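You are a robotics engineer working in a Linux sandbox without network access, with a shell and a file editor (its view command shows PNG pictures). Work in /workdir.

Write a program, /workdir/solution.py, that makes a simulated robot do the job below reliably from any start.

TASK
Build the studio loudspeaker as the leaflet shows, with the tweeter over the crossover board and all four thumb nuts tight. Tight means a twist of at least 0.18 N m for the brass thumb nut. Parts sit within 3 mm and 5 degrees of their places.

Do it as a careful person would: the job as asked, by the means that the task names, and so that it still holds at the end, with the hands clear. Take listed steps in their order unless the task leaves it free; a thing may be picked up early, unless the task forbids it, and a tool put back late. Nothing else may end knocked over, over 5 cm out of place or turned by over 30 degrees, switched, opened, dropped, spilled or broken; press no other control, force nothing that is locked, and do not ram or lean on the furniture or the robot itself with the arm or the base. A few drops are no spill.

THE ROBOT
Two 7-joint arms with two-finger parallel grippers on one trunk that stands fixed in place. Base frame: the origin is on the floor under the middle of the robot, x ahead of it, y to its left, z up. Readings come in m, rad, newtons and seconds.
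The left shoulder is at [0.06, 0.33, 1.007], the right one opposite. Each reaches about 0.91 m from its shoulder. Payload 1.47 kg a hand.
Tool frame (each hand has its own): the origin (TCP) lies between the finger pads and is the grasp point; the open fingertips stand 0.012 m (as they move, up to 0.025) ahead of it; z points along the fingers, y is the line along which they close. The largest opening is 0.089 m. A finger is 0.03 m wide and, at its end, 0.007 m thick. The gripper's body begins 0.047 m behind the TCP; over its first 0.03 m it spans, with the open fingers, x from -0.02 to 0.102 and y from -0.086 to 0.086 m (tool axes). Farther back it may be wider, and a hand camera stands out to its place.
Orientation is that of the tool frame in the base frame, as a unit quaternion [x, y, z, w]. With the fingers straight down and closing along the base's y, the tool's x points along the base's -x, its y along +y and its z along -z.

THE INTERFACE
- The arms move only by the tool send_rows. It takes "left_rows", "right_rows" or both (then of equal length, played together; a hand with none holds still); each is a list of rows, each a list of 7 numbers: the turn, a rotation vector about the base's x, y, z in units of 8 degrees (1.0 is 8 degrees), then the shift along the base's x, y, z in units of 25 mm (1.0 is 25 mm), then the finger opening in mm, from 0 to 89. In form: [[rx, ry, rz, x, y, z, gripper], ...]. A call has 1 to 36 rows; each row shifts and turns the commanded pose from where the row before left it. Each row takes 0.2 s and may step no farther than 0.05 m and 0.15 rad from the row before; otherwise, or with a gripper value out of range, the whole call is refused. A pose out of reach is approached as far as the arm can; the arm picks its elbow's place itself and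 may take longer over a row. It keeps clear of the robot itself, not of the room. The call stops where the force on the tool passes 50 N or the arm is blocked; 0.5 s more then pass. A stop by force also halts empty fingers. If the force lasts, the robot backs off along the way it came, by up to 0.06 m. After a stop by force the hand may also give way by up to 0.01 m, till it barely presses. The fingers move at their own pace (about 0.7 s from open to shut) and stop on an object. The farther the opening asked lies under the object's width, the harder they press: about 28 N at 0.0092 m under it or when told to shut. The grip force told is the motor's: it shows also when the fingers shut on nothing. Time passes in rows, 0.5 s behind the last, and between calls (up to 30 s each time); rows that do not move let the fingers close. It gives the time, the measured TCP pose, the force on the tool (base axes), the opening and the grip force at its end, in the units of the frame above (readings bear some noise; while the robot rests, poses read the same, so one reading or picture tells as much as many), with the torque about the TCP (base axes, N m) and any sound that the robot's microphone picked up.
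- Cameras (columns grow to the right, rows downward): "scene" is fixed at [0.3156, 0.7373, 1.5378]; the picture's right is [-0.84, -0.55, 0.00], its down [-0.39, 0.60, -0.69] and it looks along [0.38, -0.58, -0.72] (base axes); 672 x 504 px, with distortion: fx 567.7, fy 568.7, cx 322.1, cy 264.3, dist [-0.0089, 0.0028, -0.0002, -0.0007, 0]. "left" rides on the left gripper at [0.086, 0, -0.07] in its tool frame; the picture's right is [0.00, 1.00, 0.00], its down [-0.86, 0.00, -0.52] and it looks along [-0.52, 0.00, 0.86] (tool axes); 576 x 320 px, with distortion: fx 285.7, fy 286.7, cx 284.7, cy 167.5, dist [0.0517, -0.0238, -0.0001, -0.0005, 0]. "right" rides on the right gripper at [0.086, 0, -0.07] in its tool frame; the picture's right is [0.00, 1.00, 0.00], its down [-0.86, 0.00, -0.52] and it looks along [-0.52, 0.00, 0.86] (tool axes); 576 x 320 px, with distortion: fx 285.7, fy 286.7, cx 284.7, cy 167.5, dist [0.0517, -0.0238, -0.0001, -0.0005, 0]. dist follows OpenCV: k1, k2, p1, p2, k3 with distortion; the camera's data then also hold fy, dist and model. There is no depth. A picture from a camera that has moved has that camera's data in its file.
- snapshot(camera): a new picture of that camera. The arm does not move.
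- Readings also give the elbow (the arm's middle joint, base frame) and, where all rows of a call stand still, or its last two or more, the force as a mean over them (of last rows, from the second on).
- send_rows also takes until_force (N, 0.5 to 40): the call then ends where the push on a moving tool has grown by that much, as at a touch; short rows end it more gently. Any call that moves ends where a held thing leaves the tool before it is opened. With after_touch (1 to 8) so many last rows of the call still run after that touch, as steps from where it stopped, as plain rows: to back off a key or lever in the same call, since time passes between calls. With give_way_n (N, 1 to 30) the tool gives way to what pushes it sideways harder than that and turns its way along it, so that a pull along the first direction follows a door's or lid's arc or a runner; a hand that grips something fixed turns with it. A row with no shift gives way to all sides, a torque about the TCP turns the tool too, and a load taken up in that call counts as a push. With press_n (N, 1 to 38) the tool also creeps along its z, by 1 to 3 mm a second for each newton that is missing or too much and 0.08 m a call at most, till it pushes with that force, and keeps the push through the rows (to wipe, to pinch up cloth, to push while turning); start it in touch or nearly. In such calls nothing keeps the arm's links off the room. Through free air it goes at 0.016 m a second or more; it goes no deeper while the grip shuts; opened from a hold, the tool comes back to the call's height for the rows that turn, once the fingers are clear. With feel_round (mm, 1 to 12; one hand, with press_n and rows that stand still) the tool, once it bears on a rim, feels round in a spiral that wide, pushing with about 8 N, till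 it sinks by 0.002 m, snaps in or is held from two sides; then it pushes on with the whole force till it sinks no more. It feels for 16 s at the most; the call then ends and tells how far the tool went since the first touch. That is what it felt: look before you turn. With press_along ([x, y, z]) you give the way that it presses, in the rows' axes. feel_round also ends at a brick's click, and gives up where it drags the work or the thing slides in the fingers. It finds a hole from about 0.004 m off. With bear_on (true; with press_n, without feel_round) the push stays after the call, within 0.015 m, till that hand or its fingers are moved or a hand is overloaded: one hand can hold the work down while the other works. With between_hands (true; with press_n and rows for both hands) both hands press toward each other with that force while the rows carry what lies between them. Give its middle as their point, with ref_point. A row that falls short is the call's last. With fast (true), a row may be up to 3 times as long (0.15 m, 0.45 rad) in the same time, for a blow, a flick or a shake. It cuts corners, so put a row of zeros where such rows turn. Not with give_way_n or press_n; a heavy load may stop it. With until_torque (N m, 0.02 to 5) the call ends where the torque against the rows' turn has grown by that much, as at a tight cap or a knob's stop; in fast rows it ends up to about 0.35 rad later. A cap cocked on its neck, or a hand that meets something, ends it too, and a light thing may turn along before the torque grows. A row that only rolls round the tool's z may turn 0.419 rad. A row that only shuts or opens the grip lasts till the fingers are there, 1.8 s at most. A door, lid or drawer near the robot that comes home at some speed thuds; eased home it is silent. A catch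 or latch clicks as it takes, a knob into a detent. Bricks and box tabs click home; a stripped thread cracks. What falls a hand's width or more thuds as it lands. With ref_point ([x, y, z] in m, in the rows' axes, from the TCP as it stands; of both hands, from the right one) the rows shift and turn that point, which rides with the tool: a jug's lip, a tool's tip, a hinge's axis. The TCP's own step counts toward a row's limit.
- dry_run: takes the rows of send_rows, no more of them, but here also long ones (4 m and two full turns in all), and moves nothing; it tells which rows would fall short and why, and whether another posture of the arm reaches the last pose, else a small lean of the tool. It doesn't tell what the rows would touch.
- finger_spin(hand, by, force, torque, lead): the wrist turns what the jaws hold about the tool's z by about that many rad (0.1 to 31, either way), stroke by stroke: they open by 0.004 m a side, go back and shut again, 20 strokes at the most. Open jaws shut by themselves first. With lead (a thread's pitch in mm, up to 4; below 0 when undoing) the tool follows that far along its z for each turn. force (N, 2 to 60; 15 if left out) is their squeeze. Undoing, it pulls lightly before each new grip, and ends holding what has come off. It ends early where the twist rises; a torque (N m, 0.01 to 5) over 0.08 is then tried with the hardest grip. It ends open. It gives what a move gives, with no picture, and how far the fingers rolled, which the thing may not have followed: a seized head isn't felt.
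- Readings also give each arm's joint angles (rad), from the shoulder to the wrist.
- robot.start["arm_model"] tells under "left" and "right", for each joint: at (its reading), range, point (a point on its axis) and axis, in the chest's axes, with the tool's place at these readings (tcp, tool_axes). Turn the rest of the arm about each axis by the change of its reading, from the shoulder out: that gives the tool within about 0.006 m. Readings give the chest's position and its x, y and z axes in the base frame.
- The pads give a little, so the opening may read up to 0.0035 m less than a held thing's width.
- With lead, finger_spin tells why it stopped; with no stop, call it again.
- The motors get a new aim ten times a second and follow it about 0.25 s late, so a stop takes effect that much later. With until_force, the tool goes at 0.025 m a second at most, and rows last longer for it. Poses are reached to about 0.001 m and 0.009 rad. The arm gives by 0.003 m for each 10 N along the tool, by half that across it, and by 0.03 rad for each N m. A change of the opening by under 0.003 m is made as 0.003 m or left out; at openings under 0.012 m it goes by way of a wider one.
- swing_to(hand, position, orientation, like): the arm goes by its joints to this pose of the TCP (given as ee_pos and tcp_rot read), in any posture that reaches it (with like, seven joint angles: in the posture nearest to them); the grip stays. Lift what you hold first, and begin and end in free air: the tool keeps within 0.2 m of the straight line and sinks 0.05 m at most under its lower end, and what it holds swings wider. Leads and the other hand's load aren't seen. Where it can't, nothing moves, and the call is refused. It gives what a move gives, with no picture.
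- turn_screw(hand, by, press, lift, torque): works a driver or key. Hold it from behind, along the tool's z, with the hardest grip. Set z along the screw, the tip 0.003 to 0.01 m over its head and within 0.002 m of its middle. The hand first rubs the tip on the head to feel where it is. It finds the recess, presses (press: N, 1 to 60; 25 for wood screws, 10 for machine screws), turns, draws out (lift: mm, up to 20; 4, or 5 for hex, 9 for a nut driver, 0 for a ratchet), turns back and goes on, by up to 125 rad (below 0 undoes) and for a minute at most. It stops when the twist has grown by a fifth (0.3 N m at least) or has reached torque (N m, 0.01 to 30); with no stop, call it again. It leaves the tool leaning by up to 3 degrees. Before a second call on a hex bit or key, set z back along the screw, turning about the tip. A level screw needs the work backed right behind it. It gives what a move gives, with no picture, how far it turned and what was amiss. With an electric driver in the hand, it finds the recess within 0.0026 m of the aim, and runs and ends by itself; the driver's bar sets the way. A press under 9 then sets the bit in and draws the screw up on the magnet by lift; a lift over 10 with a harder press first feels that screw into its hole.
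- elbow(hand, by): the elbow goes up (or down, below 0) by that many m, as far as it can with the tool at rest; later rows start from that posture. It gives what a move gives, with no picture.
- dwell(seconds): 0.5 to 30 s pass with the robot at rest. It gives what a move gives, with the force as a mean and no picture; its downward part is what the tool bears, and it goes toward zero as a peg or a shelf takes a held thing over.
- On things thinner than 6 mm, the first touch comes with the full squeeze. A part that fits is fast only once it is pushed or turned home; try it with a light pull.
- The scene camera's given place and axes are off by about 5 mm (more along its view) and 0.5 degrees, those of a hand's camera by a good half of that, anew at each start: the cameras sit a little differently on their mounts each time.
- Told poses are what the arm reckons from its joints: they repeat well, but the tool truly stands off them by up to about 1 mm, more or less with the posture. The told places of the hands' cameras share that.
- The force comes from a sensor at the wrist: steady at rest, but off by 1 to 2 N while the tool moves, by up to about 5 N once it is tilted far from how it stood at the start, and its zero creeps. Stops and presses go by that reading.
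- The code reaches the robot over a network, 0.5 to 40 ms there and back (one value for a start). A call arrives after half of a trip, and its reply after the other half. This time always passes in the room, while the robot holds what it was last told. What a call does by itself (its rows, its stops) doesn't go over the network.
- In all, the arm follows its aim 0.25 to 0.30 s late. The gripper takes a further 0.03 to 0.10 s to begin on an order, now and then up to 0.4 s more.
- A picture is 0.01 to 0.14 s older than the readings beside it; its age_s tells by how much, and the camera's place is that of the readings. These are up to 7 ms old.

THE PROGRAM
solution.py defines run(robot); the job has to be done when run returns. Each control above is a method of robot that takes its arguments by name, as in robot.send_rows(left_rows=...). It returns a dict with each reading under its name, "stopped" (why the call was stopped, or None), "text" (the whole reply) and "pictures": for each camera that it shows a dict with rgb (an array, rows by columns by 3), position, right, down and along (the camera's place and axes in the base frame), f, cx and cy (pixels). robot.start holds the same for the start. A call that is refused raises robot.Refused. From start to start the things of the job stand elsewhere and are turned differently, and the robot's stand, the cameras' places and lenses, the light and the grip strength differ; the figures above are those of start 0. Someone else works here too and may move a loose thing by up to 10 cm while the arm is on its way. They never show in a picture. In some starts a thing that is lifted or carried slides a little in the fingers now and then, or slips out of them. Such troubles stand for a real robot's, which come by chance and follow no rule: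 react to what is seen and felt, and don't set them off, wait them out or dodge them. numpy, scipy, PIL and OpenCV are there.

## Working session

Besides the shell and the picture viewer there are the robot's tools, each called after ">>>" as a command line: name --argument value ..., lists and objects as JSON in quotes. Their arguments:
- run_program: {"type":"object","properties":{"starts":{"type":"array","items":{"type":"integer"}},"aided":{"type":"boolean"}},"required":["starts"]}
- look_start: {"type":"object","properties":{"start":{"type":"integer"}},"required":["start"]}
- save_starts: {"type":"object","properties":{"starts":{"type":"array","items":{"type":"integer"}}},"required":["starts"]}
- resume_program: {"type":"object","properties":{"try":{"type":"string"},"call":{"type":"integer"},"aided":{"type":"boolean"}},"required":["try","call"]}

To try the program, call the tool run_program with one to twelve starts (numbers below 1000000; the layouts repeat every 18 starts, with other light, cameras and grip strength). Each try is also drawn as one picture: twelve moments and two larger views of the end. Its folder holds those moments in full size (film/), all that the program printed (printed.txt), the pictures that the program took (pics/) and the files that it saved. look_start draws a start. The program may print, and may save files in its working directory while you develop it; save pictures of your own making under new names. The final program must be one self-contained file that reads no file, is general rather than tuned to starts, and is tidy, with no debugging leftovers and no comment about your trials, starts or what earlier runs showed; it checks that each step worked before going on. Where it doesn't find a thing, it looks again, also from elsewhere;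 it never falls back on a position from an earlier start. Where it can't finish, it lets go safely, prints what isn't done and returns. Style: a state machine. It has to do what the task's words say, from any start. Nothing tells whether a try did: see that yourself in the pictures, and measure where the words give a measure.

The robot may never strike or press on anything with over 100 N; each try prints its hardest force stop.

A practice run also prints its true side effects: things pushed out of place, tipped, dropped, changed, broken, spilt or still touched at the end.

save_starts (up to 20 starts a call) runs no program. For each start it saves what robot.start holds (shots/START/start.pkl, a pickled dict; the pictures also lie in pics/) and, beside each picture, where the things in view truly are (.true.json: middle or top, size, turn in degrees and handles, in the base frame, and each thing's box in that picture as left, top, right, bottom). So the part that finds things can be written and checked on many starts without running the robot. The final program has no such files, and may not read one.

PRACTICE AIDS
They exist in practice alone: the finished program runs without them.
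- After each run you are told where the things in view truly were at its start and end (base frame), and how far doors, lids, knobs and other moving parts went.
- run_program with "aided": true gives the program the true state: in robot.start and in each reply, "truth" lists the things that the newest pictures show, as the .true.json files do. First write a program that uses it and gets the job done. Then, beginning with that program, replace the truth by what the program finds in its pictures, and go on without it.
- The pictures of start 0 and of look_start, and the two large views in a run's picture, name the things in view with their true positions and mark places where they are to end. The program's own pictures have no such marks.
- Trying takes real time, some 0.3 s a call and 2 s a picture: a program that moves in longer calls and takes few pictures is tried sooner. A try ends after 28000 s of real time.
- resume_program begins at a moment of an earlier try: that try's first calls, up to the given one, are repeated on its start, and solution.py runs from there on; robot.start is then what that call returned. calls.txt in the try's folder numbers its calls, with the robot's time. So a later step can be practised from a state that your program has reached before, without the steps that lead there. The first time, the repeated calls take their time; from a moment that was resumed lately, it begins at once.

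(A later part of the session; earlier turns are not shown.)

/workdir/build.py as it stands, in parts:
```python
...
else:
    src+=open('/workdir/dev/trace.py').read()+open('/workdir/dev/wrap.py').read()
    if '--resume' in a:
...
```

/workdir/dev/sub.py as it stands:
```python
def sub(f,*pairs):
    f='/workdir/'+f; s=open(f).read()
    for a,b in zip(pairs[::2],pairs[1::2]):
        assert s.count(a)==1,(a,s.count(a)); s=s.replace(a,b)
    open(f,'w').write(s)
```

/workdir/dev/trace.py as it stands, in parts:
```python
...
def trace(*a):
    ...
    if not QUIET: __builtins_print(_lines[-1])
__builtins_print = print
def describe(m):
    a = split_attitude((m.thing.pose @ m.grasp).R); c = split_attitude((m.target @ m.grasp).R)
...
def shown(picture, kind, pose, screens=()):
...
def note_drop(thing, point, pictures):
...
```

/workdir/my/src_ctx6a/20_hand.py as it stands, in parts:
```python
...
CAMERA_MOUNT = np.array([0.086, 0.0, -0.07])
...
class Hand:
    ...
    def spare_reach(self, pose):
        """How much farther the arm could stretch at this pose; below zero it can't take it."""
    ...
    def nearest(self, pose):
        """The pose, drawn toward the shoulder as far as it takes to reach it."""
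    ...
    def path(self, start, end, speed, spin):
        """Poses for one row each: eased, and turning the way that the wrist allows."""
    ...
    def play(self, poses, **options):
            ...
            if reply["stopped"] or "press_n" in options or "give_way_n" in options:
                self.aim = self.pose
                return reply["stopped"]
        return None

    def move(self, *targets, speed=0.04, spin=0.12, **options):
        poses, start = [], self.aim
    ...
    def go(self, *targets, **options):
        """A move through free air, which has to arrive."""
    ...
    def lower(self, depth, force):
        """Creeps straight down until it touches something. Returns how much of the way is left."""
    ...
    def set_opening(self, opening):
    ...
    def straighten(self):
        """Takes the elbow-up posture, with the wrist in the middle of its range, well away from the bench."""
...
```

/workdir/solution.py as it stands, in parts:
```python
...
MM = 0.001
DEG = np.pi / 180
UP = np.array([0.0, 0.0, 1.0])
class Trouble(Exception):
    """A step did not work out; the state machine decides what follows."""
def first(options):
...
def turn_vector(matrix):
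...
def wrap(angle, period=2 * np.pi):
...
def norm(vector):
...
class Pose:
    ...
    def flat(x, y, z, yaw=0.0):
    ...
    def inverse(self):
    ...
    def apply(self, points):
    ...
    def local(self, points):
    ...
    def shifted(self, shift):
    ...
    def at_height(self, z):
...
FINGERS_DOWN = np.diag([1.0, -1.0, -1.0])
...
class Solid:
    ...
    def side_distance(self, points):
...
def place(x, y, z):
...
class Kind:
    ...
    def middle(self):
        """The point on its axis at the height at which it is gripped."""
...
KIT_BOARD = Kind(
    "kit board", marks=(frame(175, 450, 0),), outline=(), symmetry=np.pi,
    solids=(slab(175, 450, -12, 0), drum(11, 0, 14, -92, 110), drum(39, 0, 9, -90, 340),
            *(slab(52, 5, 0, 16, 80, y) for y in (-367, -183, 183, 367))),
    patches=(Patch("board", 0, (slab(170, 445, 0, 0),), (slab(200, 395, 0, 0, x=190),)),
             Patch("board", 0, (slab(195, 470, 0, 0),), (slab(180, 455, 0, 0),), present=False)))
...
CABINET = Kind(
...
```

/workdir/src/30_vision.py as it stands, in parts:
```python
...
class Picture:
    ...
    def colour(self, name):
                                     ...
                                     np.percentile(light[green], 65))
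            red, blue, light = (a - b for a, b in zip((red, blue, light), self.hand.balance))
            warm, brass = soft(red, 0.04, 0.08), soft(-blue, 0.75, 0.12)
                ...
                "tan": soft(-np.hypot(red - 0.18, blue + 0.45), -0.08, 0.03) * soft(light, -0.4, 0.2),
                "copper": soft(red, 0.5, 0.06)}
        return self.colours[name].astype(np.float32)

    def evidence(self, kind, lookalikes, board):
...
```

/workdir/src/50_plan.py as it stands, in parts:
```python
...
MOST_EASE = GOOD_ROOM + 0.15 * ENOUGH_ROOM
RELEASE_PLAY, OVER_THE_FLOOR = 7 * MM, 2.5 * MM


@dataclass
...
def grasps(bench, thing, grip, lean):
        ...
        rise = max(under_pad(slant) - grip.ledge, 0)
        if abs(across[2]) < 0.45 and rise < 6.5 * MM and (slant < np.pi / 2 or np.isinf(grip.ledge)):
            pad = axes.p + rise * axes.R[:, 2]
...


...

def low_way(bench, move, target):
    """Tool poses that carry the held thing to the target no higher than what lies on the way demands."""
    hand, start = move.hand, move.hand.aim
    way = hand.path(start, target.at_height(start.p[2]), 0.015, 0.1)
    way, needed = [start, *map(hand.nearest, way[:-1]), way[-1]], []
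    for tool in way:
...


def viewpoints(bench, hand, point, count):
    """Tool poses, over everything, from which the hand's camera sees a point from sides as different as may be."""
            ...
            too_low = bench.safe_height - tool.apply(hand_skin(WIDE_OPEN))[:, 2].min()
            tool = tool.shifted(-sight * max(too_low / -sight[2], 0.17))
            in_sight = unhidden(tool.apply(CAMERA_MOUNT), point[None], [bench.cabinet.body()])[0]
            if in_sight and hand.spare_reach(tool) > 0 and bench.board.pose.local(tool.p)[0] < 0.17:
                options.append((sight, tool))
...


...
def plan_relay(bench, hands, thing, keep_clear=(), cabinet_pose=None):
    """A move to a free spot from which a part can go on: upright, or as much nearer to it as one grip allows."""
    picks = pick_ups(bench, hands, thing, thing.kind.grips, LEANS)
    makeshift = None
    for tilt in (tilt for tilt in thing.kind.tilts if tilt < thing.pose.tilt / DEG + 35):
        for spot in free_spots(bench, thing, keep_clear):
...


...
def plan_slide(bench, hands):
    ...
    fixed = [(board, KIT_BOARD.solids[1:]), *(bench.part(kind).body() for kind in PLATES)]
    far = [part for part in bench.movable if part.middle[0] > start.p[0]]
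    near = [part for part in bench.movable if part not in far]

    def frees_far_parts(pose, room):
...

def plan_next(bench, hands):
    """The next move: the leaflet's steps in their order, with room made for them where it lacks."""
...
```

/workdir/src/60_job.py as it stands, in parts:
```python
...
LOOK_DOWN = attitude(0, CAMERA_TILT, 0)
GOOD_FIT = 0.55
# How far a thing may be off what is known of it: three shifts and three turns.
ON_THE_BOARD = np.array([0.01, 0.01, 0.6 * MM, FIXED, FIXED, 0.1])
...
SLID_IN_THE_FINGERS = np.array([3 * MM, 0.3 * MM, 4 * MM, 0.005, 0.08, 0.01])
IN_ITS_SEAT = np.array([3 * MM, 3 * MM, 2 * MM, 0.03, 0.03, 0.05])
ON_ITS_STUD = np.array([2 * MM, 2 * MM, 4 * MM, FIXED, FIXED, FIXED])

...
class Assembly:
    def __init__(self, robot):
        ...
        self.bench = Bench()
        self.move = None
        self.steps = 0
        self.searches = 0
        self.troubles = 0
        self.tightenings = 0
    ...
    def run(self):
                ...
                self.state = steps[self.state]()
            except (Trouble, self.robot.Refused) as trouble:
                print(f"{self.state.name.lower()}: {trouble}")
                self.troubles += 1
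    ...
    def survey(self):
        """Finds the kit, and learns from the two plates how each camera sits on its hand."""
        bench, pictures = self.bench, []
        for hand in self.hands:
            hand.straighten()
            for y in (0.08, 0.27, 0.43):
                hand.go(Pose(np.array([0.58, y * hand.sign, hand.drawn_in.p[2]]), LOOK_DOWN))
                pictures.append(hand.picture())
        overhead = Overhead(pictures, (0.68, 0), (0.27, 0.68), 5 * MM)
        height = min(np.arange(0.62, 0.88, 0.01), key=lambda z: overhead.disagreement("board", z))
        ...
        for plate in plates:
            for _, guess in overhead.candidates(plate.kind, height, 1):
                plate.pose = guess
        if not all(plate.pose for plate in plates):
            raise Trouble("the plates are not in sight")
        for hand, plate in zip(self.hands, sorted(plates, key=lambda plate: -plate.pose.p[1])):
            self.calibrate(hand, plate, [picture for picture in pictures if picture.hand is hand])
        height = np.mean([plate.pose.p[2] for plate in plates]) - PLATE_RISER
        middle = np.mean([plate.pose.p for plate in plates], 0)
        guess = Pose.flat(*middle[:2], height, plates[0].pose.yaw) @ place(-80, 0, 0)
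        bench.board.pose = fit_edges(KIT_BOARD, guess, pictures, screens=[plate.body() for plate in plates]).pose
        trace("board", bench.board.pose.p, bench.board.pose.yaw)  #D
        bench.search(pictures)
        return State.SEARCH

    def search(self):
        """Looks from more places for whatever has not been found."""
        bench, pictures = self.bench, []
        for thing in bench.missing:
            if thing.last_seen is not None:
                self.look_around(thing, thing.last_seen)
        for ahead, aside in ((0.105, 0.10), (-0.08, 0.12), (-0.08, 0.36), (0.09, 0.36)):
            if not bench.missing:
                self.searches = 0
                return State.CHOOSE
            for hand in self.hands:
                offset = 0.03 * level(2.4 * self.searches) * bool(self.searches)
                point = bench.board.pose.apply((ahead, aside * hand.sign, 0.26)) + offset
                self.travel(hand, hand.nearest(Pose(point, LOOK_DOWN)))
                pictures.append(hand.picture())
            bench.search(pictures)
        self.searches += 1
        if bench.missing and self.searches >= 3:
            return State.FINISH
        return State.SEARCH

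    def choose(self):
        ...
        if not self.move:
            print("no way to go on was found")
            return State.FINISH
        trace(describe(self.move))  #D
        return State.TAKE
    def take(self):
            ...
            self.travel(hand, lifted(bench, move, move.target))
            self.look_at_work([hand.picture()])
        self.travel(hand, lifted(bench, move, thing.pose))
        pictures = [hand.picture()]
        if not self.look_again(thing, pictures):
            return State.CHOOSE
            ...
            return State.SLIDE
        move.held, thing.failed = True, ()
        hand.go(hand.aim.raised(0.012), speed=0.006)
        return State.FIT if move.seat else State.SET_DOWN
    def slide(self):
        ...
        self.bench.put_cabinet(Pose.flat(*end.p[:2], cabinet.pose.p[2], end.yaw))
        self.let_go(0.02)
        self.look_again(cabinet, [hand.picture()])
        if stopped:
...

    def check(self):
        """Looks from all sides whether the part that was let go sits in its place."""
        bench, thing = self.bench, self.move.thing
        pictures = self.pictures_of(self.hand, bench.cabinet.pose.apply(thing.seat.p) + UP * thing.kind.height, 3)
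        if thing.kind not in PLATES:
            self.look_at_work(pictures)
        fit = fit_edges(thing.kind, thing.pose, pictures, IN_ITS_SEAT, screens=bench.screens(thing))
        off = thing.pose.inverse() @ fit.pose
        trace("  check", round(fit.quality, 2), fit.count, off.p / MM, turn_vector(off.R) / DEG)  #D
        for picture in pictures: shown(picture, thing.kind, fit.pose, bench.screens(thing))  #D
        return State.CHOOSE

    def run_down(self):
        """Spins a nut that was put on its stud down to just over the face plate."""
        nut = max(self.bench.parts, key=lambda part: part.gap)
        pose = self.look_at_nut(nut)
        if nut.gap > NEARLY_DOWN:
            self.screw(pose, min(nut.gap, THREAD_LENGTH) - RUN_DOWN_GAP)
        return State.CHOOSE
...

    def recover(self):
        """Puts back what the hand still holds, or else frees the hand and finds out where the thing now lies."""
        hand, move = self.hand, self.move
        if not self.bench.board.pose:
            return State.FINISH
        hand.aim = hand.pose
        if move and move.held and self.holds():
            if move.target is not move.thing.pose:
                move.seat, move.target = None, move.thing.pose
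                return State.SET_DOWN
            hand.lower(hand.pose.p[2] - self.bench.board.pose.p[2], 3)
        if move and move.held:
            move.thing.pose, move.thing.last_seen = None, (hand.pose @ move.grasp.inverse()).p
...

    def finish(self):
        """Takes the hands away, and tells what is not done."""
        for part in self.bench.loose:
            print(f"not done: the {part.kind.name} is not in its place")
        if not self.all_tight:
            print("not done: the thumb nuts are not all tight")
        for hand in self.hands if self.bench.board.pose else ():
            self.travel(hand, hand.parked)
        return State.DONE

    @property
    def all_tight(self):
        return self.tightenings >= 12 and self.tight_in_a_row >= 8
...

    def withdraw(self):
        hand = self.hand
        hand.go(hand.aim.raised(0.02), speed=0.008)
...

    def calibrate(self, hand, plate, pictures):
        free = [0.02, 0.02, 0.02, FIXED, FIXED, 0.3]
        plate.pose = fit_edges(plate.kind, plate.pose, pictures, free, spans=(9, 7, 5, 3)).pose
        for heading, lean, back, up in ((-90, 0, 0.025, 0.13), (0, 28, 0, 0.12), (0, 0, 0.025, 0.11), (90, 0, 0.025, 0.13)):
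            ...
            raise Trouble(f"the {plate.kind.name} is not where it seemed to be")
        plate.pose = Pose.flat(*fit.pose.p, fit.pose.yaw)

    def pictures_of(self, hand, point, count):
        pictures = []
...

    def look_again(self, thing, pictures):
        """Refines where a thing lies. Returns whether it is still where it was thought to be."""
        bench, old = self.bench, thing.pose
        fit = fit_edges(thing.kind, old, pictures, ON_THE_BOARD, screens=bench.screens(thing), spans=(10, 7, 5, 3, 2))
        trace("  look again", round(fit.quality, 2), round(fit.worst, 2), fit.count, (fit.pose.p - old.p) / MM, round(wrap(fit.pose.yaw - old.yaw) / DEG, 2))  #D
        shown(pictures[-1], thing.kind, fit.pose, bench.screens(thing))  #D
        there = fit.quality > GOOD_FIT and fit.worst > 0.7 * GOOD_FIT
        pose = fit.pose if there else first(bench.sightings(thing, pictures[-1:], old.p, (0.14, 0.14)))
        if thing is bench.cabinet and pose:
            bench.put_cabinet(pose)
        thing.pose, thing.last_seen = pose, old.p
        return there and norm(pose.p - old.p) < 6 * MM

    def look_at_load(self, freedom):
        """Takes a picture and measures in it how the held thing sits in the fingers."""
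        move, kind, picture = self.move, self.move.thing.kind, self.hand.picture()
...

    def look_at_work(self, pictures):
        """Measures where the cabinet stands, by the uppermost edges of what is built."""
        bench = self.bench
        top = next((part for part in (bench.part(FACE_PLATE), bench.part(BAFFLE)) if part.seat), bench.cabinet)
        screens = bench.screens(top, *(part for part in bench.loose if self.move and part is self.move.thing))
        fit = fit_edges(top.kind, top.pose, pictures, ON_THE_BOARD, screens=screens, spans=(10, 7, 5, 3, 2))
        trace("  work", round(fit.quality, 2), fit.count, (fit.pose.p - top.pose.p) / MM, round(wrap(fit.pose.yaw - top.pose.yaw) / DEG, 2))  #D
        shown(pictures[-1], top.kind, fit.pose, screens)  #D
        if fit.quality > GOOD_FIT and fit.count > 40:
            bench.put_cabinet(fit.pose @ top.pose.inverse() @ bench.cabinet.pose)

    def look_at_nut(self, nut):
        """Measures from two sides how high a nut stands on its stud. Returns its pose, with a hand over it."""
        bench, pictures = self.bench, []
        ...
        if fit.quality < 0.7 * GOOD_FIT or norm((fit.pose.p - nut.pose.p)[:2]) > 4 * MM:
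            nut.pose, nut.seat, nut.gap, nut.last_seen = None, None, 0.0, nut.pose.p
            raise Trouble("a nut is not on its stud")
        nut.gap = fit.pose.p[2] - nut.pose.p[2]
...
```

```bash
cd /workdir && python3 - <<'E'
import sys,re; sys.path.insert(0,'dev')
from sub import sub
sub('src/30_vision.py','''                "copper": soft(red, 0.5, 0.06)}
        return self.colours[name].astype(np.float32)
''','''                "copper": soft(red, 0.5, 0.06)}
        return self.colours[name]
''','''(a - b for a, b in zip((red, blue, light), self.hand.balance))''','''(a - float(b) for a, b in zip((red, blue, light), self.hand.balance))''')
sub('src/20_hand.py','''                self.aim = self.pose
                return reply["stopped"]
''','''                self.aim = self.pose
                if "left the tool" in (reply["stopped"] or ""):
                    raise Trouble("the held thing has slipped out")
                return reply["stopped"]
''')
sub('src/50_plan.py',
'abs(across[2]) < 0.45','abs(across[2]) < 0.6',
'''def low_way(bench, move, target):
    """Tool poses that carry the held thing to the target no higher than what lies on the way demands."""
    hand, start = move.hand, move.hand.aim
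    way = hand.path(start, target.at_height(start.p[2]), 0.015, 0.1)
''','''def detour(bench, move, start, end):
    """The tool's pose halfway, such that the held thing passes over other things as little as may be."""
    hand, held = move.hand, move.grasp.inverse()
    direct = hand.path(start, end, 0.005, 0.03)
    halfway, steps = direct[(len(direct) - 1) // 2], np.arange(-8, 9) * 0.025 * (move.thing.kind not in PLATES)
    shifts = np.array(list(product(steps, steps, [0.0])))
    shares = np.linspace(0, 1, 20)[:, None, None]
    turning, costs = (halfway @ held).p + shifts, 0.1 * norm(shifts)
    for tip in ((start @ held).p, (end @ held).p):
        points = tip + shares * (turning - tip)
        free = -KIT_BOARD.solids[0].side_distance(bench.board.pose.local(points))
        for pose, solids in bench.screens(move.thing):
            free = np.min([free, *(solid.side_distance(pose.local(points)) for solid in solids)], 0)
        costs += norm(turning - tip) * (1 + 3 * np.clip(1 - free / 0.03, 0, 3)).mean(0)
    options = (halfway.shifted(shift) for shift in shifts[np.argsort(costs)[:40]])
    return next((tool for tool in options if hand.spare_reach(tool.at_height(bench.safe_height + 0.04)) > 0.01), halfway)


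def low_way(bench, move, target):
    """Tool poses that carry the held thing to the target no higher than what lies on the way demands."""
    hand, start, end = move.hand, move.hand.aim, target.at_height(move.hand.aim.p[2])
    halfway = detour(bench, move, start, end)
    way = hand.path(start, halfway, 0.015, 0.1) + hand.path(halfway, end, 0.015, 0.1)
''',
'''def viewpoints(bench, hand, point, count):''','''def viewpoints(bench, hand, point, count, distance):''',
'''max(too_low / -sight[2], 0.17)''','''max(too_low / -sight[2], distance)''',
'''            in_sight = unhidden(tool.apply(CAMERA_MOUNT), point[None], [bench.cabinet.body()])[0]
''','''            in_sight = unhidden(tool.apply(CAMERA_MOUNT), point[None], [bench.cabinet.body()])[0]
''',
'''    picks = pick_ups(bench, hands, thing, thing.kind.grips, LEANS)
    makeshift = None
''','''    if thing.relays >= MOST_RELAYS:
        return None
    picks, makeshift = pick_ups(bench, hands, thing, thing.kind.grips, LEANS), None
''',
'''RELEASE_PLAY, OVER_THE_FLOOR = 7 * MM, 2.5 * MM
''','''RELEASE_PLAY, OVER_THE_FLOOR = 7 * MM, 2.5 * MM
MOST_RELAYS = 8
''',
'''    far = [part for part in bench.movable if part.middle[0] > start.p[0]]
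    near = [part for part in bench.movable if part not in far]
''','''    outside = [part for part in bench.movable if not bench.cabinet.covers(part.middle)]
    far = [part for part in outside if part.middle[0] > start.p[0]]
    near = [part for part in outside if part not in far]
''')
s=open('src/50_plan.py').read()
s=s[:s.index('def plan_next(')]+'''def plan_room(bench, hands):
    """The next move toward bringing the cabinet to where it should stand."""
    slide = not bench.part(BAFFLE).seat and bench.cabinet.relays < 3 and plan_slide(bench, hands)
    if not slide:
        return None
    route, in_way = slide
    if not in_way:
        picks = pick_ups(bench, hands, bench.cabinet, CABINET.grips, [0])
        return best_move(bench, [replace(pick, route=route) for pick in picks], lambda pick: route[-1:])
    keep_clear = [(pose, (CABINET_BULK,)) for pose in sweep(route)]
    goes_in_first = any(part.kind in (BLOCK, CROSSOVER) for part in in_way)
    return (goes_in_first and plan_fitting(bench, hands, bench.due[0])
            or first(plan_relay(bench, hands, part, keep_clear, route[-1]) for part in in_way)
            or first(plan_unblocking(bench, hands, part) for part in in_way))


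def plan_next(bench, hands):
    """The next move: the leaflet's steps in their order, with room made for them where it lacks."""
    cabinet, due = bench.cabinet, bench.due
    fallen_in = [part for part in bench.movable if cabinet.covers(part.middle)]
    out_of_reach = (part for part in bench.movable if part.middle[0] > cabinet.pose.p[0] + 0.07
                    and not can_go_on(hands, *bench.imagined(part, part.pose, cabinet.pose)))
    fittings = filter(None, (plan_fitting(bench, hands, part) for part in due))
    return (first(part in due and plan_fitting(bench, hands, part) or plan_relay(bench, hands, part) for part in fallen_in)
            or plan_room(bench, hands)
            or first(plan_relay(bench, hands, part) for part in out_of_reach)
            or max(fittings, key=lambda move: move.ease, default=None)
            or first(plan(bench, hands, part) for plan in (plan_relay, plan_unblocking) for part in due))
'''
open('src/50_plan.py','w').write(s)

s=open('src/60_job.py').read()
def swap(name,new):
    global s
    a=s.index(f'    def {name}(self'); m=re.search(r'\n\n+(    def |    @|    # --|def )',s[a:]); b=a+m.start()+1
    s=s[:a]+new+s[b:]
swap('search','''    def search(self):
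        """Looks closely where a missing part is suspected, or else over the bench from two more places."""
        bench = self.bench
        if not bench.missing:
            self.overviews, self.searches = [], 0
            return State.CHOOSE
        suspected = [part for part in bench.missing if part.look_at is not None]
        if suspected and bench.cabinet not in bench.missing:
            self.look_around(suspected[0])
            return State.SEARCH
        if self.searches == 2 * len(OVERVIEWS):
            return State.FINISH
        ahead, aside = OVERVIEWS[self.searches % len(OVERVIEWS)] + 0.04 * np.array([1, -1]) * (self.searches >= len(OVERVIEWS))
        self.searches += 1
        for hand in self.hands:
            self.travel(hand, hand.nearest(Pose(bench.board.pose.apply((ahead, aside * hand.sign, 0.26)), LOOK_DOWN)))
            self.overviews.append(hand.picture())
        search_bench(bench, self.overviews)
        return State.SEARCH
''')
swap('check','''    def check(self):
        """Looks from all sides whether the part that was let go sits in its place."""
        bench, thing = self.bench, self.move.thing
        seat, top = thing.seat, thing.pose.apply(UP * thing.kind.height)
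        pictures = self.pictures_of(self.hand, top, 3, 0.17)
        if thing.kind not in PLATES:
            self.look_at_work(pictures)
        fit = fit_edges(thing.kind, thing.pose, pictures, IN_ITS_SEAT, screens=bench.screens(thing))
        trace("  check", round(fit.quality, 2), fit.count, (thing.pose.inverse() @ fit.pose).p / MM, turn_vector((thing.pose.inverse() @ fit.pose).R) / DEG)  #D
        for picture in pictures: shown(picture, thing.kind, fit.pose, bench.screens(thing))  #D
        thing.seat = None
        if fit.quality > GOOD_FIT and bench.seat_taken(thing.kind, fit.pose):
            bench.seat(thing, seat)
        else:
            print(f"check: the {thing.kind.name} does not seem to sit in its place")
            thing.lose(top)
        return State.CHOOSE
''')
swap('recover','''    def recover(self):
        """Puts back what the hand still holds, or else frees the hand and has the thing looked for."""
        hand, move = self.hand, self.move
        if not self.bench.board.pose:
            return State.FINISH
        hand.aim = hand.pose
        if move and move.held and self.holds() and move.target is not move.thing.pose:
            move.seat, move.target = None, move.thing.pose
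            return State.SET_DOWN
        self.drop_move()
        return State.CHOOSE
''')
swap('finish','''    def finish(self):
        """Tells what is not done, and takes the hands away."""
        for part in self.bench.loose:
            print(f"not done: the {part.kind.name} is not in its place")
        if not self.all_tight:
            print("not done: the thumb nuts are not all tight")
        if self.bench.board.pose:
            self.drop_move()
            for hand in self.hands:
                self.travel(hand, hand.parked)
        return State.DONE
''')
swap('pictures_of','''    def pictures_of(self, hand, point, count, distance):
        pictures = []
        for tool in viewpoints(self.bench, hand, point, count, distance):
            self.travel(hand, tool)
            pictures.append(hand.picture())
        return pictures
''')
swap('look_around','''    def look_around(self, part):
        """Looks from all sides for a part near where it is suspected, and again from closer by if that leaves doubt."""
        bench, kind = self.bench, part.kind
        point, part.look_at = part.look_at, None
        for distance, reach, enough in ((0.21, 0.18, SURE), (0.15, 0.06, LIKELY)):
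            point = np.r_[point[:2], bench.top(point) + 0.015]
            hand = max(self.hands, key=lambda hand: hand.spare_reach(Pose(point, FINGERS_DOWN)))
            pictures = self.pictures_of(hand, point, 4, distance + kind.radius)
            note_drop(part, point, pictures)  #D
            sighting = pictures and Finder(bench, part, pictures).find(point, (reach, reach), may_lean=True)
            if not sighting:
                return
            trace("  found", sighting.how, round(sighting.confidence, 2), sighting.pose.p, round(sighting.pose.tilt / DEG))  #D
            for picture in pictures[:1]: shown(picture, kind, sighting.pose, bench.screens(part))  #D
            point, aimed_at = sighting.pose.apply(kind.centre), point
            if sighting.confidence > enough and norm((point - aimed_at)[:2]) < 0.06:
                break
        else:
            return
        part.pose, seat = sighting.pose, part in bench.due and bench.seat_taken(kind, sighting.pose)
        if seat:
            bench.seat(part, seat)
        for other in bench.loose:
            if other is not part and other.pose and norm(other.middle - point) < 0.1 + kind.radius:
                fit = fit_edges(other.kind, other.pose, pictures, ON_THE_BOARD, screens=bench.screens(other))
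                trace("  neighbour", other.kind.name, round(fit.quality, 2), fit.count, (fit.pose.p - other.pose.p) / MM)  #D
                if fit.count > 60 and fit.quality < 0.5 * GOOD_FIT:
                    other.lose(other.middle)
''')
swap('look_again','''    def look_again(self, thing, pictures):
        """Refines where a thing lies. Returns whether it is still where it was thought to be."""
        bench, old = self.bench, thing.pose
        fit = fit_edges(thing.kind, old, pictures, ON_THE_BOARD, screens=bench.screens(thing), spans=(10, 7, 5, 3, 2))
        trace("  look again", round(fit.quality, 2), round(fit.worst, 2), fit.count, (fit.pose.p - old.p) / MM, round(wrap(fit.pose.yaw - old.yaw) / DEG, 2))  #D
        shown(pictures[-1], thing.kind, fit.pose, bench.screens(thing))  #D
        if min(fit.quality, fit.worst / 0.7) < GOOD_FIT * 0.85 ** thing.doubts:
            thing.doubts += 1
            thing.lose(thing.middle)
            return False
        thing.pose = fit.pose
        if thing is bench.cabinet:
            bench.put_cabinet(fit.pose)
        return norm(fit.pose.p - old.p) < 6 * MM
''')
swap('look_at_work','''    def look_at_work(self, pictures):
        """Measures where the cabinet stands, by the uppermost edges of what is built."""
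        bench, top = self.bench, self.bench.uppermost
        screens = bench.screens(top, *(part for part in bench.loose if self.move and part is self.move.thing))
        fit = fit_edges(top.kind, top.pose, pictures, ON_THE_BOARD, screens=screens, spans=(10, 7, 5, 3, 2))
        trace("  work", round(fit.quality, 2), fit.count, (fit.pose.p - top.pose.p) / MM, round(wrap(fit.pose.yaw - top.pose.yaw) / DEG, 2))  #D
        shown(pictures[-1], top.kind, fit.pose, screens)  #D
        if fit.count > 40 and fit.quality > GOOD_FIT:
            bench.put_cabinet(fit.pose @ top.pose.inverse() @ bench.cabinet.pose)
        elif fit.count > 100 and fit.quality < 0.6 * GOOD_FIT:
            bench.cabinet.lose(top.pose.p)
            raise Trouble("the cabinet is not where it was")
''')
open('src/60_job.py','w').write(s)
sub('src/60_job.py',
'''IN_ITS_SEAT = np.array([3 * MM, 3 * MM, 2 * MM, 0.03, 0.03, 0.05])
''','',
'''GOOD_FIT = 0.55
''','''OVERVIEWS = ((0.105, 0.10), (-0.08, 0.12), (-0.08, 0.36), (0.09, 0.36))    # ahead of the board's middle, and aside
GOOD_FIT = 0.55
''',
'''        self.move = None
        self.steps = 0
''','''        self.move = None
        self.overviews = []
        self.steps = 0
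''',
'''            except (Trouble, self.robot.Refused) as trouble:
''','''            except (Trouble, self.robot.Refused, ValueError) as trouble:
                if isinstance(trouble, ValueError): __builtins_print_(__import__("traceback").format_exc()[-900:])  #D
''',
'''Overhead(pictures, (0.68, 0), (0.27, 0.68), 5 * MM)''','''Overhead(pictures, (0.68, 0), (0.27, 0.68))''',
'''            for _, guess in overhead.candidates(plate.kind, height, 1):
                plate.pose = guess
''','''            plate.pose = first(guess for _, guess in overhead.candidates(plate.kind, height))
''',
'''            self.calibrate(hand, plate, [picture for picture in pictures if picture.hand is hand])
''','''            self.overviews += self.calibrate(hand, plate, [picture for picture in pictures if picture.hand is hand])
''',
'''        bench.search(pictures)
        return State.SEARCH
''','''        search_bench(bench, self.overviews)
        return State.SEARCH
''',
'''        plate.pose = Pose.flat(*fit.pose.p, fit.pose.yaw)
''','''        plate.pose = Pose.flat(*fit.pose.p, fit.pose.yaw)
        return pictures
''',
'''    def calibrate(self, hand, plate, pictures):
''','''    def calibrate(self, hand, plate, pictures):
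        """Solves for the error of a camera's mount together with a plate's pose. Returns the pictures used."""
''',
'''            print("no way to go on was found")
            return State.FINISH
''','''            self.troubles += 3
            for part in bench.loose:
                if part in bench.due or part.pose.tilt > 5 * DEG:
                    part.lose(part.middle)
            raise Trouble("no way to go on was found")
''',
'''        move.held, thing.failed = True, ()
''','''        move.held, thing.failed, thing.doubts = True, (), 0
''',
'''        self.let_go(0.02)
''','''        cabinet.relays += 1
        self.let_go(0.02)
''',
'''    def withdraw(self):
''','''    def drop_move(self):
        """Gives up the move at hand: what is held is lowered onto whatever is under it, and the hand is freed."""
        hand, move = self.hand, self.move
        if move and move.held and self.holds():
            hand.lower(hand.pose.p[2] - self.bench.board.pose.p[2], 3)
        if move and move.held:
            move.thing.lose((hand.pose @ move.grasp.inverse()).apply(move.thing.kind.centre))
        elif move and move.thing.pose and not move.thing.seat:
            move.thing.failed += ((move.thing.pose @ move.grasp).R,)
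            move.thing.lose(move.thing.middle)
        self.move = None
        hand.set_opening(hand.opening + RELEASE_PLAY)
        self.withdraw()

    def withdraw(self):
''',
'''            nut.pose, nut.seat, nut.gap, nut.last_seen = None, None, 0.0, nut.pose.p
''','''            nut.lose(nut.middle)
''')
s=open('src/60_job.py').read().replace('drop_move','give_up_move').replace('__builtins_print_','say'); open('src/60_job.py','w').write(s)
sub('dev/trace.py','__builtins_print = print\n','__builtins_print = say = print\n')
E
cat > dev/x_drop.py <<'E'
DROP_RATE = 0.6; MOST_TROUBLES = 40
def STOP(job): return job.state in (State.TIGHTEN,)
Assembly.run_down = lambda self: ([setattr(p, 'gap', 0.0) for p in self.bench.parts], State.CHOOSE)[1]
E
cat > dev/x_short.py <<'E'
def STOP(job): return job.state in (State.TIGHTEN,)
Assembly.run_down = lambda self: ([setattr(p, 'gap', 0.0) for p in self.bench.parts], State.CHOOSE)[1]
E
python3 build.py dev && python3 -m pyflakes solution.py 2>/dev/null | head; grep -n "last_seen\|\.stand(\|sightings" src/*.py; export OMP_NUM_THREADS=1; timeout 300 python3 my/t26.py '023_*' 024_start4 024_start11 2>&1 | cut -c1-125
```

```text
3_21 119 thumb  t 0 [c0.83 R t0 e1.3] [c0.76 R t180 e4.8] [c0.81 L t0 e0.6] 4s
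3_21 142 thumb  t 0 [c0.82 R t0 e1.5] [c0.73 R t180 e4.7] [c0.79 L t0 e1.2] 4s
3_21 461 thumb  t 0 [c0.81 L t0 e0.4] [c0.70 R t180 e6.7] 4s
3_24 276 face p t 0 [c0.81 R t0 e0.9] [c0.40 L t0 e15.4] 18s
3_24 417 thumb  t 0 [c0.79 L t0 e1.4] [c0.67 R t180 e7.0] 7s
3_26 365 thumb  t 0 [c0.73 L t0 e0.5] [c0.64 R t180 e6.7] 4s
3_26 386 thumb  t 0 [c0.83 L t0 e0.5] [c0.71 R t180 e6.6] 4s
4_4 74 dampin t 52 [c0.74 F t52 e2.4] [c0.38 F t76 e3.4] [c0.26 L t0 e46.2] 6s
4_4 97 dampin t 0 [c0.78 R t0 e1.9] [c0.53 F t36 e16.2] [c0.51 L t0 e10.8] 6s
4_4 111 dampin t 0 [c0.81 R t0 e2.4] [c0.54 F t38 e8.7] [c0.47 L t0 e10.4] 6s
4_4 125 dampin t 0 [c0.78 R t0 e2.2] [c0.60 F t34 e9.7] [c0.47 L t0 e10.2] 6s
4_4 147 dampin t 0 [c0.81 R t0 e2.2] [c0.59 F t34 e10.3] [c0.45 L t0 e10.4] 6s
4_4 172 dampin t 6 [c0.76 S t6 e1.7] [c0.54 F t37 e9.5] [c0.49 L t0 e6.9] 6s
4_4 217 dampin t 6 [c0.64 S t5 e2.1] [c0.56 F t42 e24.9] [c0.54 L t0 e8.6] 6s
4_4 243 dampin t 6 [c0.74 S t6 e1.2] [c0.49 F t41 e10.6] [c0.60 L t0 e6.7] 6s
4_4 295 bass p t 83 [c0.82 L t83 e1.2] [c0.57 L t83 e1.0] 8s
4_11 54 bass p t 0 [c0.77 L t0 e1.1] [c0.61 L t180 e1.0] 8s
4_11 97 thumb  t 0 [c0.81 L t0 e0.8] [c0.71 R t180 e6.6] 4s
4_11 158 bass p t 0 [c0.75 L t0 e1.4] [c0.51 L t180 e1.8] 8s
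4_11 180 bass p t 0 [c0.77 L t0 e1.4] [c0.56 L t180 e2.0] 8s
4_11 255 dampin t 0 [c0.84 S t1 e0.7] [c0.53 F t38 e7.8] [c0.78 L t0 e0.6] 6s
```

```bash
cd /workdir && python3 - <<'E'
import sys,re; sys.path.insert(0,'dev')
from sub import sub
sub('src/60_job.py',
'''        bench, pictures = self.bench, []
        for hand in self.hands:
            hand.straighten()
            for y in (0.08, 0.27, 0.43):
                hand.go(Pose(np.array([0.58, y * hand.sign, hand.drawn_in.p[2]]), LOOK_DOWN))
''','''        bench, pictures, self.overviews = self.bench, [], []
        for hand in self.hands:
            hand.straighten()
            for y in np.array([0.08, 0.27, 0.43]) + 0.02 * self.troubles:
                hand.go(Pose(np.array([0.58 + 0.02 * self.troubles, y * hand.sign, hand.drawn_in.p[2]]), LOOK_DOWN))
''',
'''        for hand, plate in zip(self.hands, sorted(plates, key=lambda plate: -plate.pose.p[1])):
            self.overviews += self.calibrate(hand, plate, [picture for picture in pictures if picture.hand is hand])
        height = np.mean([plate.pose.p[2] for plate in plates]) - PLATE_RISER
        middle = np.mean([plate.pose.p for plate in plates], 0)
        guess = Pose.flat(*middle[:2], height, plates[0].pose.yaw) @ place(-80, 0, 0)
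        bench.board.pose = fit_edges(KIT_BOARD, guess, pictures, screens=[plate.body() for plate in plates]).pose
        trace("board", bench.board.pose.p, bench.board.pose.yaw)  #D
''','''        plates.sort(key=lambda plate: -plate.pose.p[1])
        for hand, plate in zip(self.hands, plates):
            self.overviews += self.calibrate(hand, plate, [picture for picture in pictures if picture.hand is hand])
        height = np.mean([plate.pose.p[2] for plate in plates]) - PLATE_RISER
        guesses = [Pose.flat(*plate.pose.p[:2], height, wrap(plate.pose.yaw, np.pi)) @ place(-80, -275 * hand.sign, 0)
                   for hand, plate in zip(self.hands, plates)]
        fit = max((fit_edges(KIT_BOARD, guess, pictures, screens=bench.screens()) for guess in guesses),
                  key=lambda fit: fit.quality)
        trace("board", fit.pose.p, fit.pose.yaw, fit.quality)  #D
        if fit.quality < 0.6 * GOOD_FIT:
            raise Trouble("the kit board is not in sight")
        bench.board.pose = fit.pose
''',
'''        if not self.bench.board.pose:
            return State.FINISH
''','''        if not self.bench.board.pose:
            return State.SURVEY if self.troubles < 3 else State.FINISH
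''')
E
python3 build.py dev dev/x_short.py; grep -h "^\[[0-9]*\] board" runs/02[34]*/trace.txt | head -3
```

```text
[32] board [0.6564 0.0196 0.7519] 0.00099
[32] board [0.6561 0.0193 0.7527] -0.002755
[32] board [0.6562 0.0697 0.752 ] 0.002298
```

>>> run_program --starts '[36,42,44]' --aided true

```text
start 36: the program ran to its end; ended at 664 s after 336 calls; force stops 0; side effects: none; picture: runs/025_start36/film.png
truly, at the start (base frame, m): crossover board middle [0.584, 0.353, 0.769], turned 79.0 degrees; damping block middle [0.535, -0.014, 0.767], turned 3.0 degrees; baffle board middle [0.735, 0.395, 0.774], turned -90.0 degrees; woofer middle [0.565, 0.46, 0.784], turned -90.0 degrees; tweeter middle [0.522, -0.198, 0.769], turned 51.0 degrees; bass port tube middle [0.501, 0.1, 0.78], turned -31.0 degrees; loudspeaker face plate middle [0.735, -0.155, 0.772], turned -90.0 degrees; brass thumb nut middle [0.639, -0.154, 0.761], turned 0.0 degrees; brass thumb nut middle [0.598, -0.135, 0.761], turned -88.0 degrees; brass thumb nut middle [0.481, 0.194, 0.761], turned 178.0 degrees; brass thumb nut middle [0.546, -0.105, 0.761], turned 139.0 degrees; loudspeaker kit board middle [0.655, 0.12, 0.754], turned -90.0 degrees
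truly, at the end (base frame, m): baffle board middle [0.621, 0.072, 0.844], turned -90.0 degrees; woofer middle [0.621, 0.11, 0.842], turned -120.0 degrees; tweeter middle [0.645, 0.017, 0.847], turned 67.0 degrees; bass port tube middle [0.589, 0.017, 0.836], turned -152.0 degrees; loudspeaker face plate middle [0.62, 0.073, 0.864], turned -90.0 degrees; brass thumb nut middle [0.639, -0.154, 0.761], turned 0.0 degrees; brass thumb nut middle [0.598, -0.135, 0.761], turned -88.0 degrees; brass thumb nut middle [0.481, 0.194, 0.761], turned 178.0 degrees; brass thumb nut middle [0.546, -0.105, 0.761], turned 139.0 degrees; cassette pack middle [0.725, -0.65, 0.775], turned -87.0 degrees; effects pedal box middle [0.637, -0.67, 0.764], turned -94.0 degrees; address label middle [0.87, -0.61, 0.815], turned -90.0 degrees; label feeder middle [0.896, -0.61, 0.777], turned -90.0 degrees; blue patch lead middle [0.805, 0.739, 0.743]; loudspeaker kit board middle [0.655, 0.12, 0.754], turned -90.0 degrees
[273] check: the face plate does not seem to sit in its place
[282] choose: no way to go on was found
[294] choose: no way to go on was found
[306] choose: no way to go on was found
[318] choose: no way to go on was found
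[330] choose: no way to go on was found
[330] not done: the face plate is not in its place
[330] not done: the thumb nut is not in its place
[330] not done: the thumb nut is not in its place
[330] not done: the thumb nut is not in its place
[330] not done: the thumb nut is not in its place
[330] not done: the thumb nuts are not all tight
calls 336 pics 93 cpu 121

start 42: the program ran to its end; ended at 2406 s after 1017 calls; force stops 0; side effects: none; picture: runs/025_start42/film.png
truly, at the start (base frame, m): crossover board middle [0.572, 0.241, 0.769], turned -40.0 degrees; damping block middle [0.603, -0.339, 0.767], turned -23.0 degrees; baffle board middle [0.735, 0.295, 0.774], turned -90.0 degrees; woofer middle [0.544, 0.448, 0.784], turned 119.0 degrees; tweeter middle [0.498, -0.348, 0.769], turned 123.0 degrees; bass port tube middle [0.52, 0.135, 0.78], turned -10.0 degrees; loudspeaker face plate middle [0.735, -0.255, 0.772], turned -90.0 degrees; brass thumb nut middle [0.867, 0.048, 0.749], turned -158.0 degrees; brass thumb nut middle [0.523, -0.125, 0.761], turned -99.0 degrees; brass thumb nut middle [0.489, -0.036, 0.761], turned -159.0 degrees; brass thumb nut middle [0.483, -0.249, 0.761], turned 132.0 degrees; loudspeaker kit board middle [0.655, 0.02, 0.754], turned -90.0 degrees; loudspeaker cabinet middle [0.717, 0.02, 0.814], turned -90.0 degrees
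truly, at the end (base frame, m): crossover board middle [0.572, 0.241, 0.769], turned -40.0 degrees; damping block middle [0.609, -0.33, 0.767], turned -21.0 degrees; baffle board middle [0.735, 0.295, 0.774], turned -90.0 degrees; woofer middle [0.544, 0.448, 0.784], turned 119.0 degrees; tweeter middle [0.498, -0.348, 0.769], turned 123.0 degrees; bass port tube middle [0.52, 0.135, 0.78], turned -10.0 degrees; loudspeaker face plate middle [0.735, -0.255, 0.772], turned -90.0 degrees; brass thumb nut middle [0.867, 0.048, 0.749], turned -158.0 degrees; brass thumb nut middle [0.563, -0.22, 0.761], turned -114.0 degrees; brass thumb nut middle [0.489, -0.036, 0.761], turned -159.0 degrees; brass thumb nut middle [0.483, -0.249, 0.761], turned 132.0 degrees; blue patch lead middle [0.805, 0.639, 0.743]; cassette pack middle [0.725, -0.75, 0.775], turned -87.0 degrees; effects pedal box middle [0.637, -0.77, 0.764], turned -94.0 degrees; address label middle [0.87, -0.71, 0.815], turned -90.0 degrees; label feeder middle [0.896, -0.71, 0.777], turned -90.0 degrees
[107] fit: the damping block does not go into its place
[157] fit: the damping block does not go into its place
[208] fit: the damping block does not go into its place
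[264] fit: the damping block does not go into its place
[331] fit: the damping block does not go into its place
[410] fit: the damping block does not go into its place
[476] fit: the damping block does not go into its place
[528] fit: the damping block does not go into its place
[575] fit: the damping block does not go into its place
[639] fit: the damping block does not go into its place
[690] fit: the damping block does not go into its place
[739] fit: the damping block does not go into its place
[788] fit: the damping block does not go into its place
[842] fit: the damping block does not go into its place
[889] fit: the damping block does not go into its place
[941] fit: the damping block does not go into its place
[999] fit: the damping block does not go into its place
[1010] not done: the damping block is not in its place
[1010] not done: the crossover board is not in its place
[1010] not done: the baffle board is not in its place
[1010] not done: the woofer is not in its place
[1010] not done: the tweeter is not in its place
[1010] not done: the bass port tube is not in its place
[1010] not done: the face plate is not in its place
[1010] not done: the thumb nut is not in its place
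[1010] not done: the thumb nut is not in its place
[1010] not done: the thumb nut is not in its place
[1010] not done: the thumb nut is not in its place
[1010] not done: the thumb nuts are not all tight
calls 1017 pics 207 cpu 203

start 44: the program ran to its end; ended at 831 s after 447 calls; force stops 0; side effects: none; picture: runs/025_start44/film.png
truly, at the start (base frame, m): crossover board middle [0.509, 0.29, 0.769], turned 169.0 degrees; damping block middle [0.53, -0.246, 0.767], turned 157.0 degrees; baffle board middle [0.735, 0.345, 0.774], turned -90.0 degrees; woofer middle [0.565, 0.41, 0.784], turned -90.0 degrees; tweeter middle [0.522, -0.051, 0.769], turned 77.0 degrees; bass port tube middle [0.59, 0.043, 0.78], turned 78.0 degrees; loudspeaker face plate middle [0.735, -0.205, 0.772], turned -90.0 degrees; brass thumb nut middle [0.502, 0.143, 0.761], turned -25.0 degrees; brass thumb nut middle [0.615, -0.196, 0.761], turned 64.0 degrees; brass thumb nut middle [0.844, 0.045, 0.752], turned 86.0 degrees; brass thumb nut middle [0.526, 0.015, 0.761], turned 162.0 degrees; loudspeaker kit board middle [0.655, 0.07, 0.754], turned -90.0 degrees; loudspeaker cabinet middle [0.717, 0.07, 0.814], turned -90.0 degrees
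truly, at the end (base frame, m): baffle board middle [0.644, 0.023, 0.844], turned -90.0 degrees; woofer middle [0.644, 0.061, 0.842], turned -135.0 degrees; tweeter middle [0.667, -0.033, 0.847], turned -59.0 degrees; bass port tube middle [0.61, -0.032, 0.836], turned 127.0 degrees; loudspeaker face plate middle [0.644, 0.024, 0.857], turned -91.0 degrees; brass thumb nut middle [0.701, 0.12, 0.876], turned -71.0 degrees; brass thumb nut middle [0.7, -0.072, 0.876], turned 77.0 degrees; brass thumb nut middle [0.588, -0.072, 0.876], turned 18.0 degrees; brass thumb nut middle [0.589, 0.12, 0.876], turned -161.0 degrees; loudspeaker cabinet middle [0.644, 0.024, 0.814], turned -90.0 degrees; loudspeaker kit board middle [0.655, 0.07, 0.754], turned -90.0 degrees; blue patch lead middle [0.805, 0.689, 0.743]; loudspeaker leaflet middle [1.01, -0.014, 0.873], turned -76.0 degrees
calls 447 pics 108 cpu 87
```

```bash
cd /workdir && awk -F'[][]' '$2>=240 && $2<=283' runs/025_start36/trace.txt | cut -c1-175 | grep -v "load\|== " | head -30; echo; awk -F'[][]' '$2>=32 && $2<=108' runs/025_start42/trace.txt | cut -c1-175 | grep -v "load\|== \|sighting" | head -44
```

```text
[241]   look again 0.96 0.93 881 [ 0.11 -0.15 -0.13] 0.02   ERR [ 0.7 -0.4  1.2] t0
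[244]   grip 0.032 26.4 [ 0.4 -0.2  0.3] [-0.5929 -0.2803 -0.2233] [ 0.26  0.91 -0.06]
[245]   carry 115 133 133 133 136 136 136
[248]   align [ -0.45   1.45 -14.95] [0.02 0.08 0.27]
[257]   align [-0.26  0.56 -0.03] [-0.4136 -0.2003  0.3532]
[262]   align [ 0.2  -0.17 -0.12] [-0.07  0.07 -0.07]
[263]   short by 16.22 [ 1.  -0.1  0.1] [ 0.1  -0.13]
[273]   check 0.96 1266 [-0.27  0.16  7.64] [-4.46  1.3  -0.37]   ERR [1.2 0.3 1.6] t5   ERR [1.2 0.3 1.6] t5   ERR [1.2 0.3 1.6] t5
[273] !! check: the face plate does not seem to sit in its place
[282]   drop face plate [0.6214 0.0728 0.869 ] [276, 278, 280, 282] [([0.62, 0.073, 0.864], 5)]
[282]   found S 0.87 [0.6203 0.0745 0.858 ] 5   ERR [ 0.4  1.8 -2.1] t5
[282]   neighbour thumb nut 0.83 163 [-0.29  2.4  -0.75]
[282]   neighbour thumb nut 0.89 164 [-0.3417  0.139  -0.4781]
[282] !! choose: no way to go on was found

[32] calibrated 0.9202 [ 0.7351 -0.2557  0.7698] [ 2.4   0.4   2.58  2.78  5.69 -2.59]
[32] board [0.6566 0.0198 0.7526] 0.001414 0.6038
[32]   cabinet [0.7161 0.0207 0.7526] -1 0.78 0.5
[32]   cabinet [0.717  0.0205 0.7526] -180 0.78 0.54
[32]   cabinet [0.7143 0.0497 0.7526] 0 0.61 0.38
[32]   cabinet [0.7156 0.0497 0.7526] -180 0.61 0.4
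[32]   cabinet [ 0.7139 -0.0159  0.7526] 179 0.6 0.37
[32]   cabinet [ 0.7144 -0.0158  0.7526] -2 0.6 0.36
[40]   drop thumb nut [ 0.4876 -0.0354  0.7676] [34, 36, 38, 40] [([0.489, -0.036, 0.761], 0)]
[40]   found R 0.8 [ 0.4888 -0.0352  0.7508] 0   ERR [-0.2  0.8 -1.2] t0
[40]   neighbour thumb nut 0.89 228 [ 0.06  0.73 -1.53]
[54]   drop thumb nut [0.8677 0.0485 0.7556] [48, 50, 52, 54] [([0.867, 0.048, 0.749], 180)]
[54]   found R 0.76 [0.8667 0.0494 0.7561] 180   ERR [-0.3  1.4 -1.9] t180
[59] FIT damping block (0.602,-0.340,t0) right h67/8>h0/8 ease 8.8 to (0.717,-0.024,t0)
[61]   look again 0.91 0.91 142 [0.514  0.2492 0.0184] -0.15   ERR [-0.2 -0.7  0.7] t0
[64]   look again 0.86 0.86 304 [ 0.01 -0.4   0.12] -0.1   ERR [-0.1 -1.1  0.8] t0
[71]   grip 0.0561 27.6 [0.4 0.2 0.4] [-0.3363  0.2774  0.5758] [ 0.16  0.46 -0.24]
[72]   carry 18 37 37 37 61 115 135 135 135
[75]   work 0.79 501 [ 0.26 -1.29  1.05] -0.13   ERR [ 0.3 -0.8  1.7] t0
[75]   align [   0.03   -1.71 -115.79] [ 0.3686  0.042  -0.0961]
[79]   work 0.77 628 [-0.04  0.    0.02] -0.02   ERR [ 0.3 -0.8  1.7] t0
[79]   align [ 0.08 -0.21 -0.67] [-0.2   0.16 -0.27]
[80]   short by 13.67 [0.2 0.4 1.6] [-0.08 -0.09]
[81]     ~ send_rows None | 
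[81]   felt; short by 13.77 [0.4 3.  6.3] [2.32 3.01]
[81]   carry 118 136 142
[82]   missed None [-0.4 -3.7 -6.2] [-0.16  0.12  0.56]
[85]   work 0.74 499 [ 0.18 -0.07 -0.02] 0.04   ERR [ 0.5 -0.9  1.7] t0
[85]   align [  -0.03   -0.07 -115.79] [ 0.3399 -0.0678  0.3643]
[91]   work 0.71 626 [-0.02  0.06 -0.07] -0   ERR [ 0.4 -0.8  1.6] t0
[91]   align [-0.15  0.09 -0.76] [0.13 0.17 0.  ]
[92]   short by 13.86 [ 0.6 -0.1  1.3] [ 0.25 -0.09]
[93]     ~ send_rows None | 
[93]   felt; short by 13.66 [-1.4  3.5  6.8] [2.75 2.81]
[93]   carry 118 136 142
[94]   missed None [-0.7 -5.2 -6.2] [-0.3588  0.2272  0.2059]
[97]   work 0.74 500 [-0.3026 -0.1481  0.0663] 0.01   ERR [ 0.1 -0.9  1.7] t0
[97]   align [  -0.91   -0.19 -116.29] [-0.09 -0.3  -0.  ]
[105]   work 0.65 628 [ 0.06  0.04 -0.05] 0.02   ERR [ 0.2 -0.9  1.6] t0
[105]   align [ 0.07 -0.05 -0.54] [-0.09  0.16  0.02]
[106]   short by 13.74 [0.5 0.4 1.2] [0.13 0.05]
[107]     ~ send_rows None | 
[107]   felt; short by 13.84 [1.4 3.7 6.7] [3.23 1.25]
[107] !! fit: the damping block does not go into its place
```

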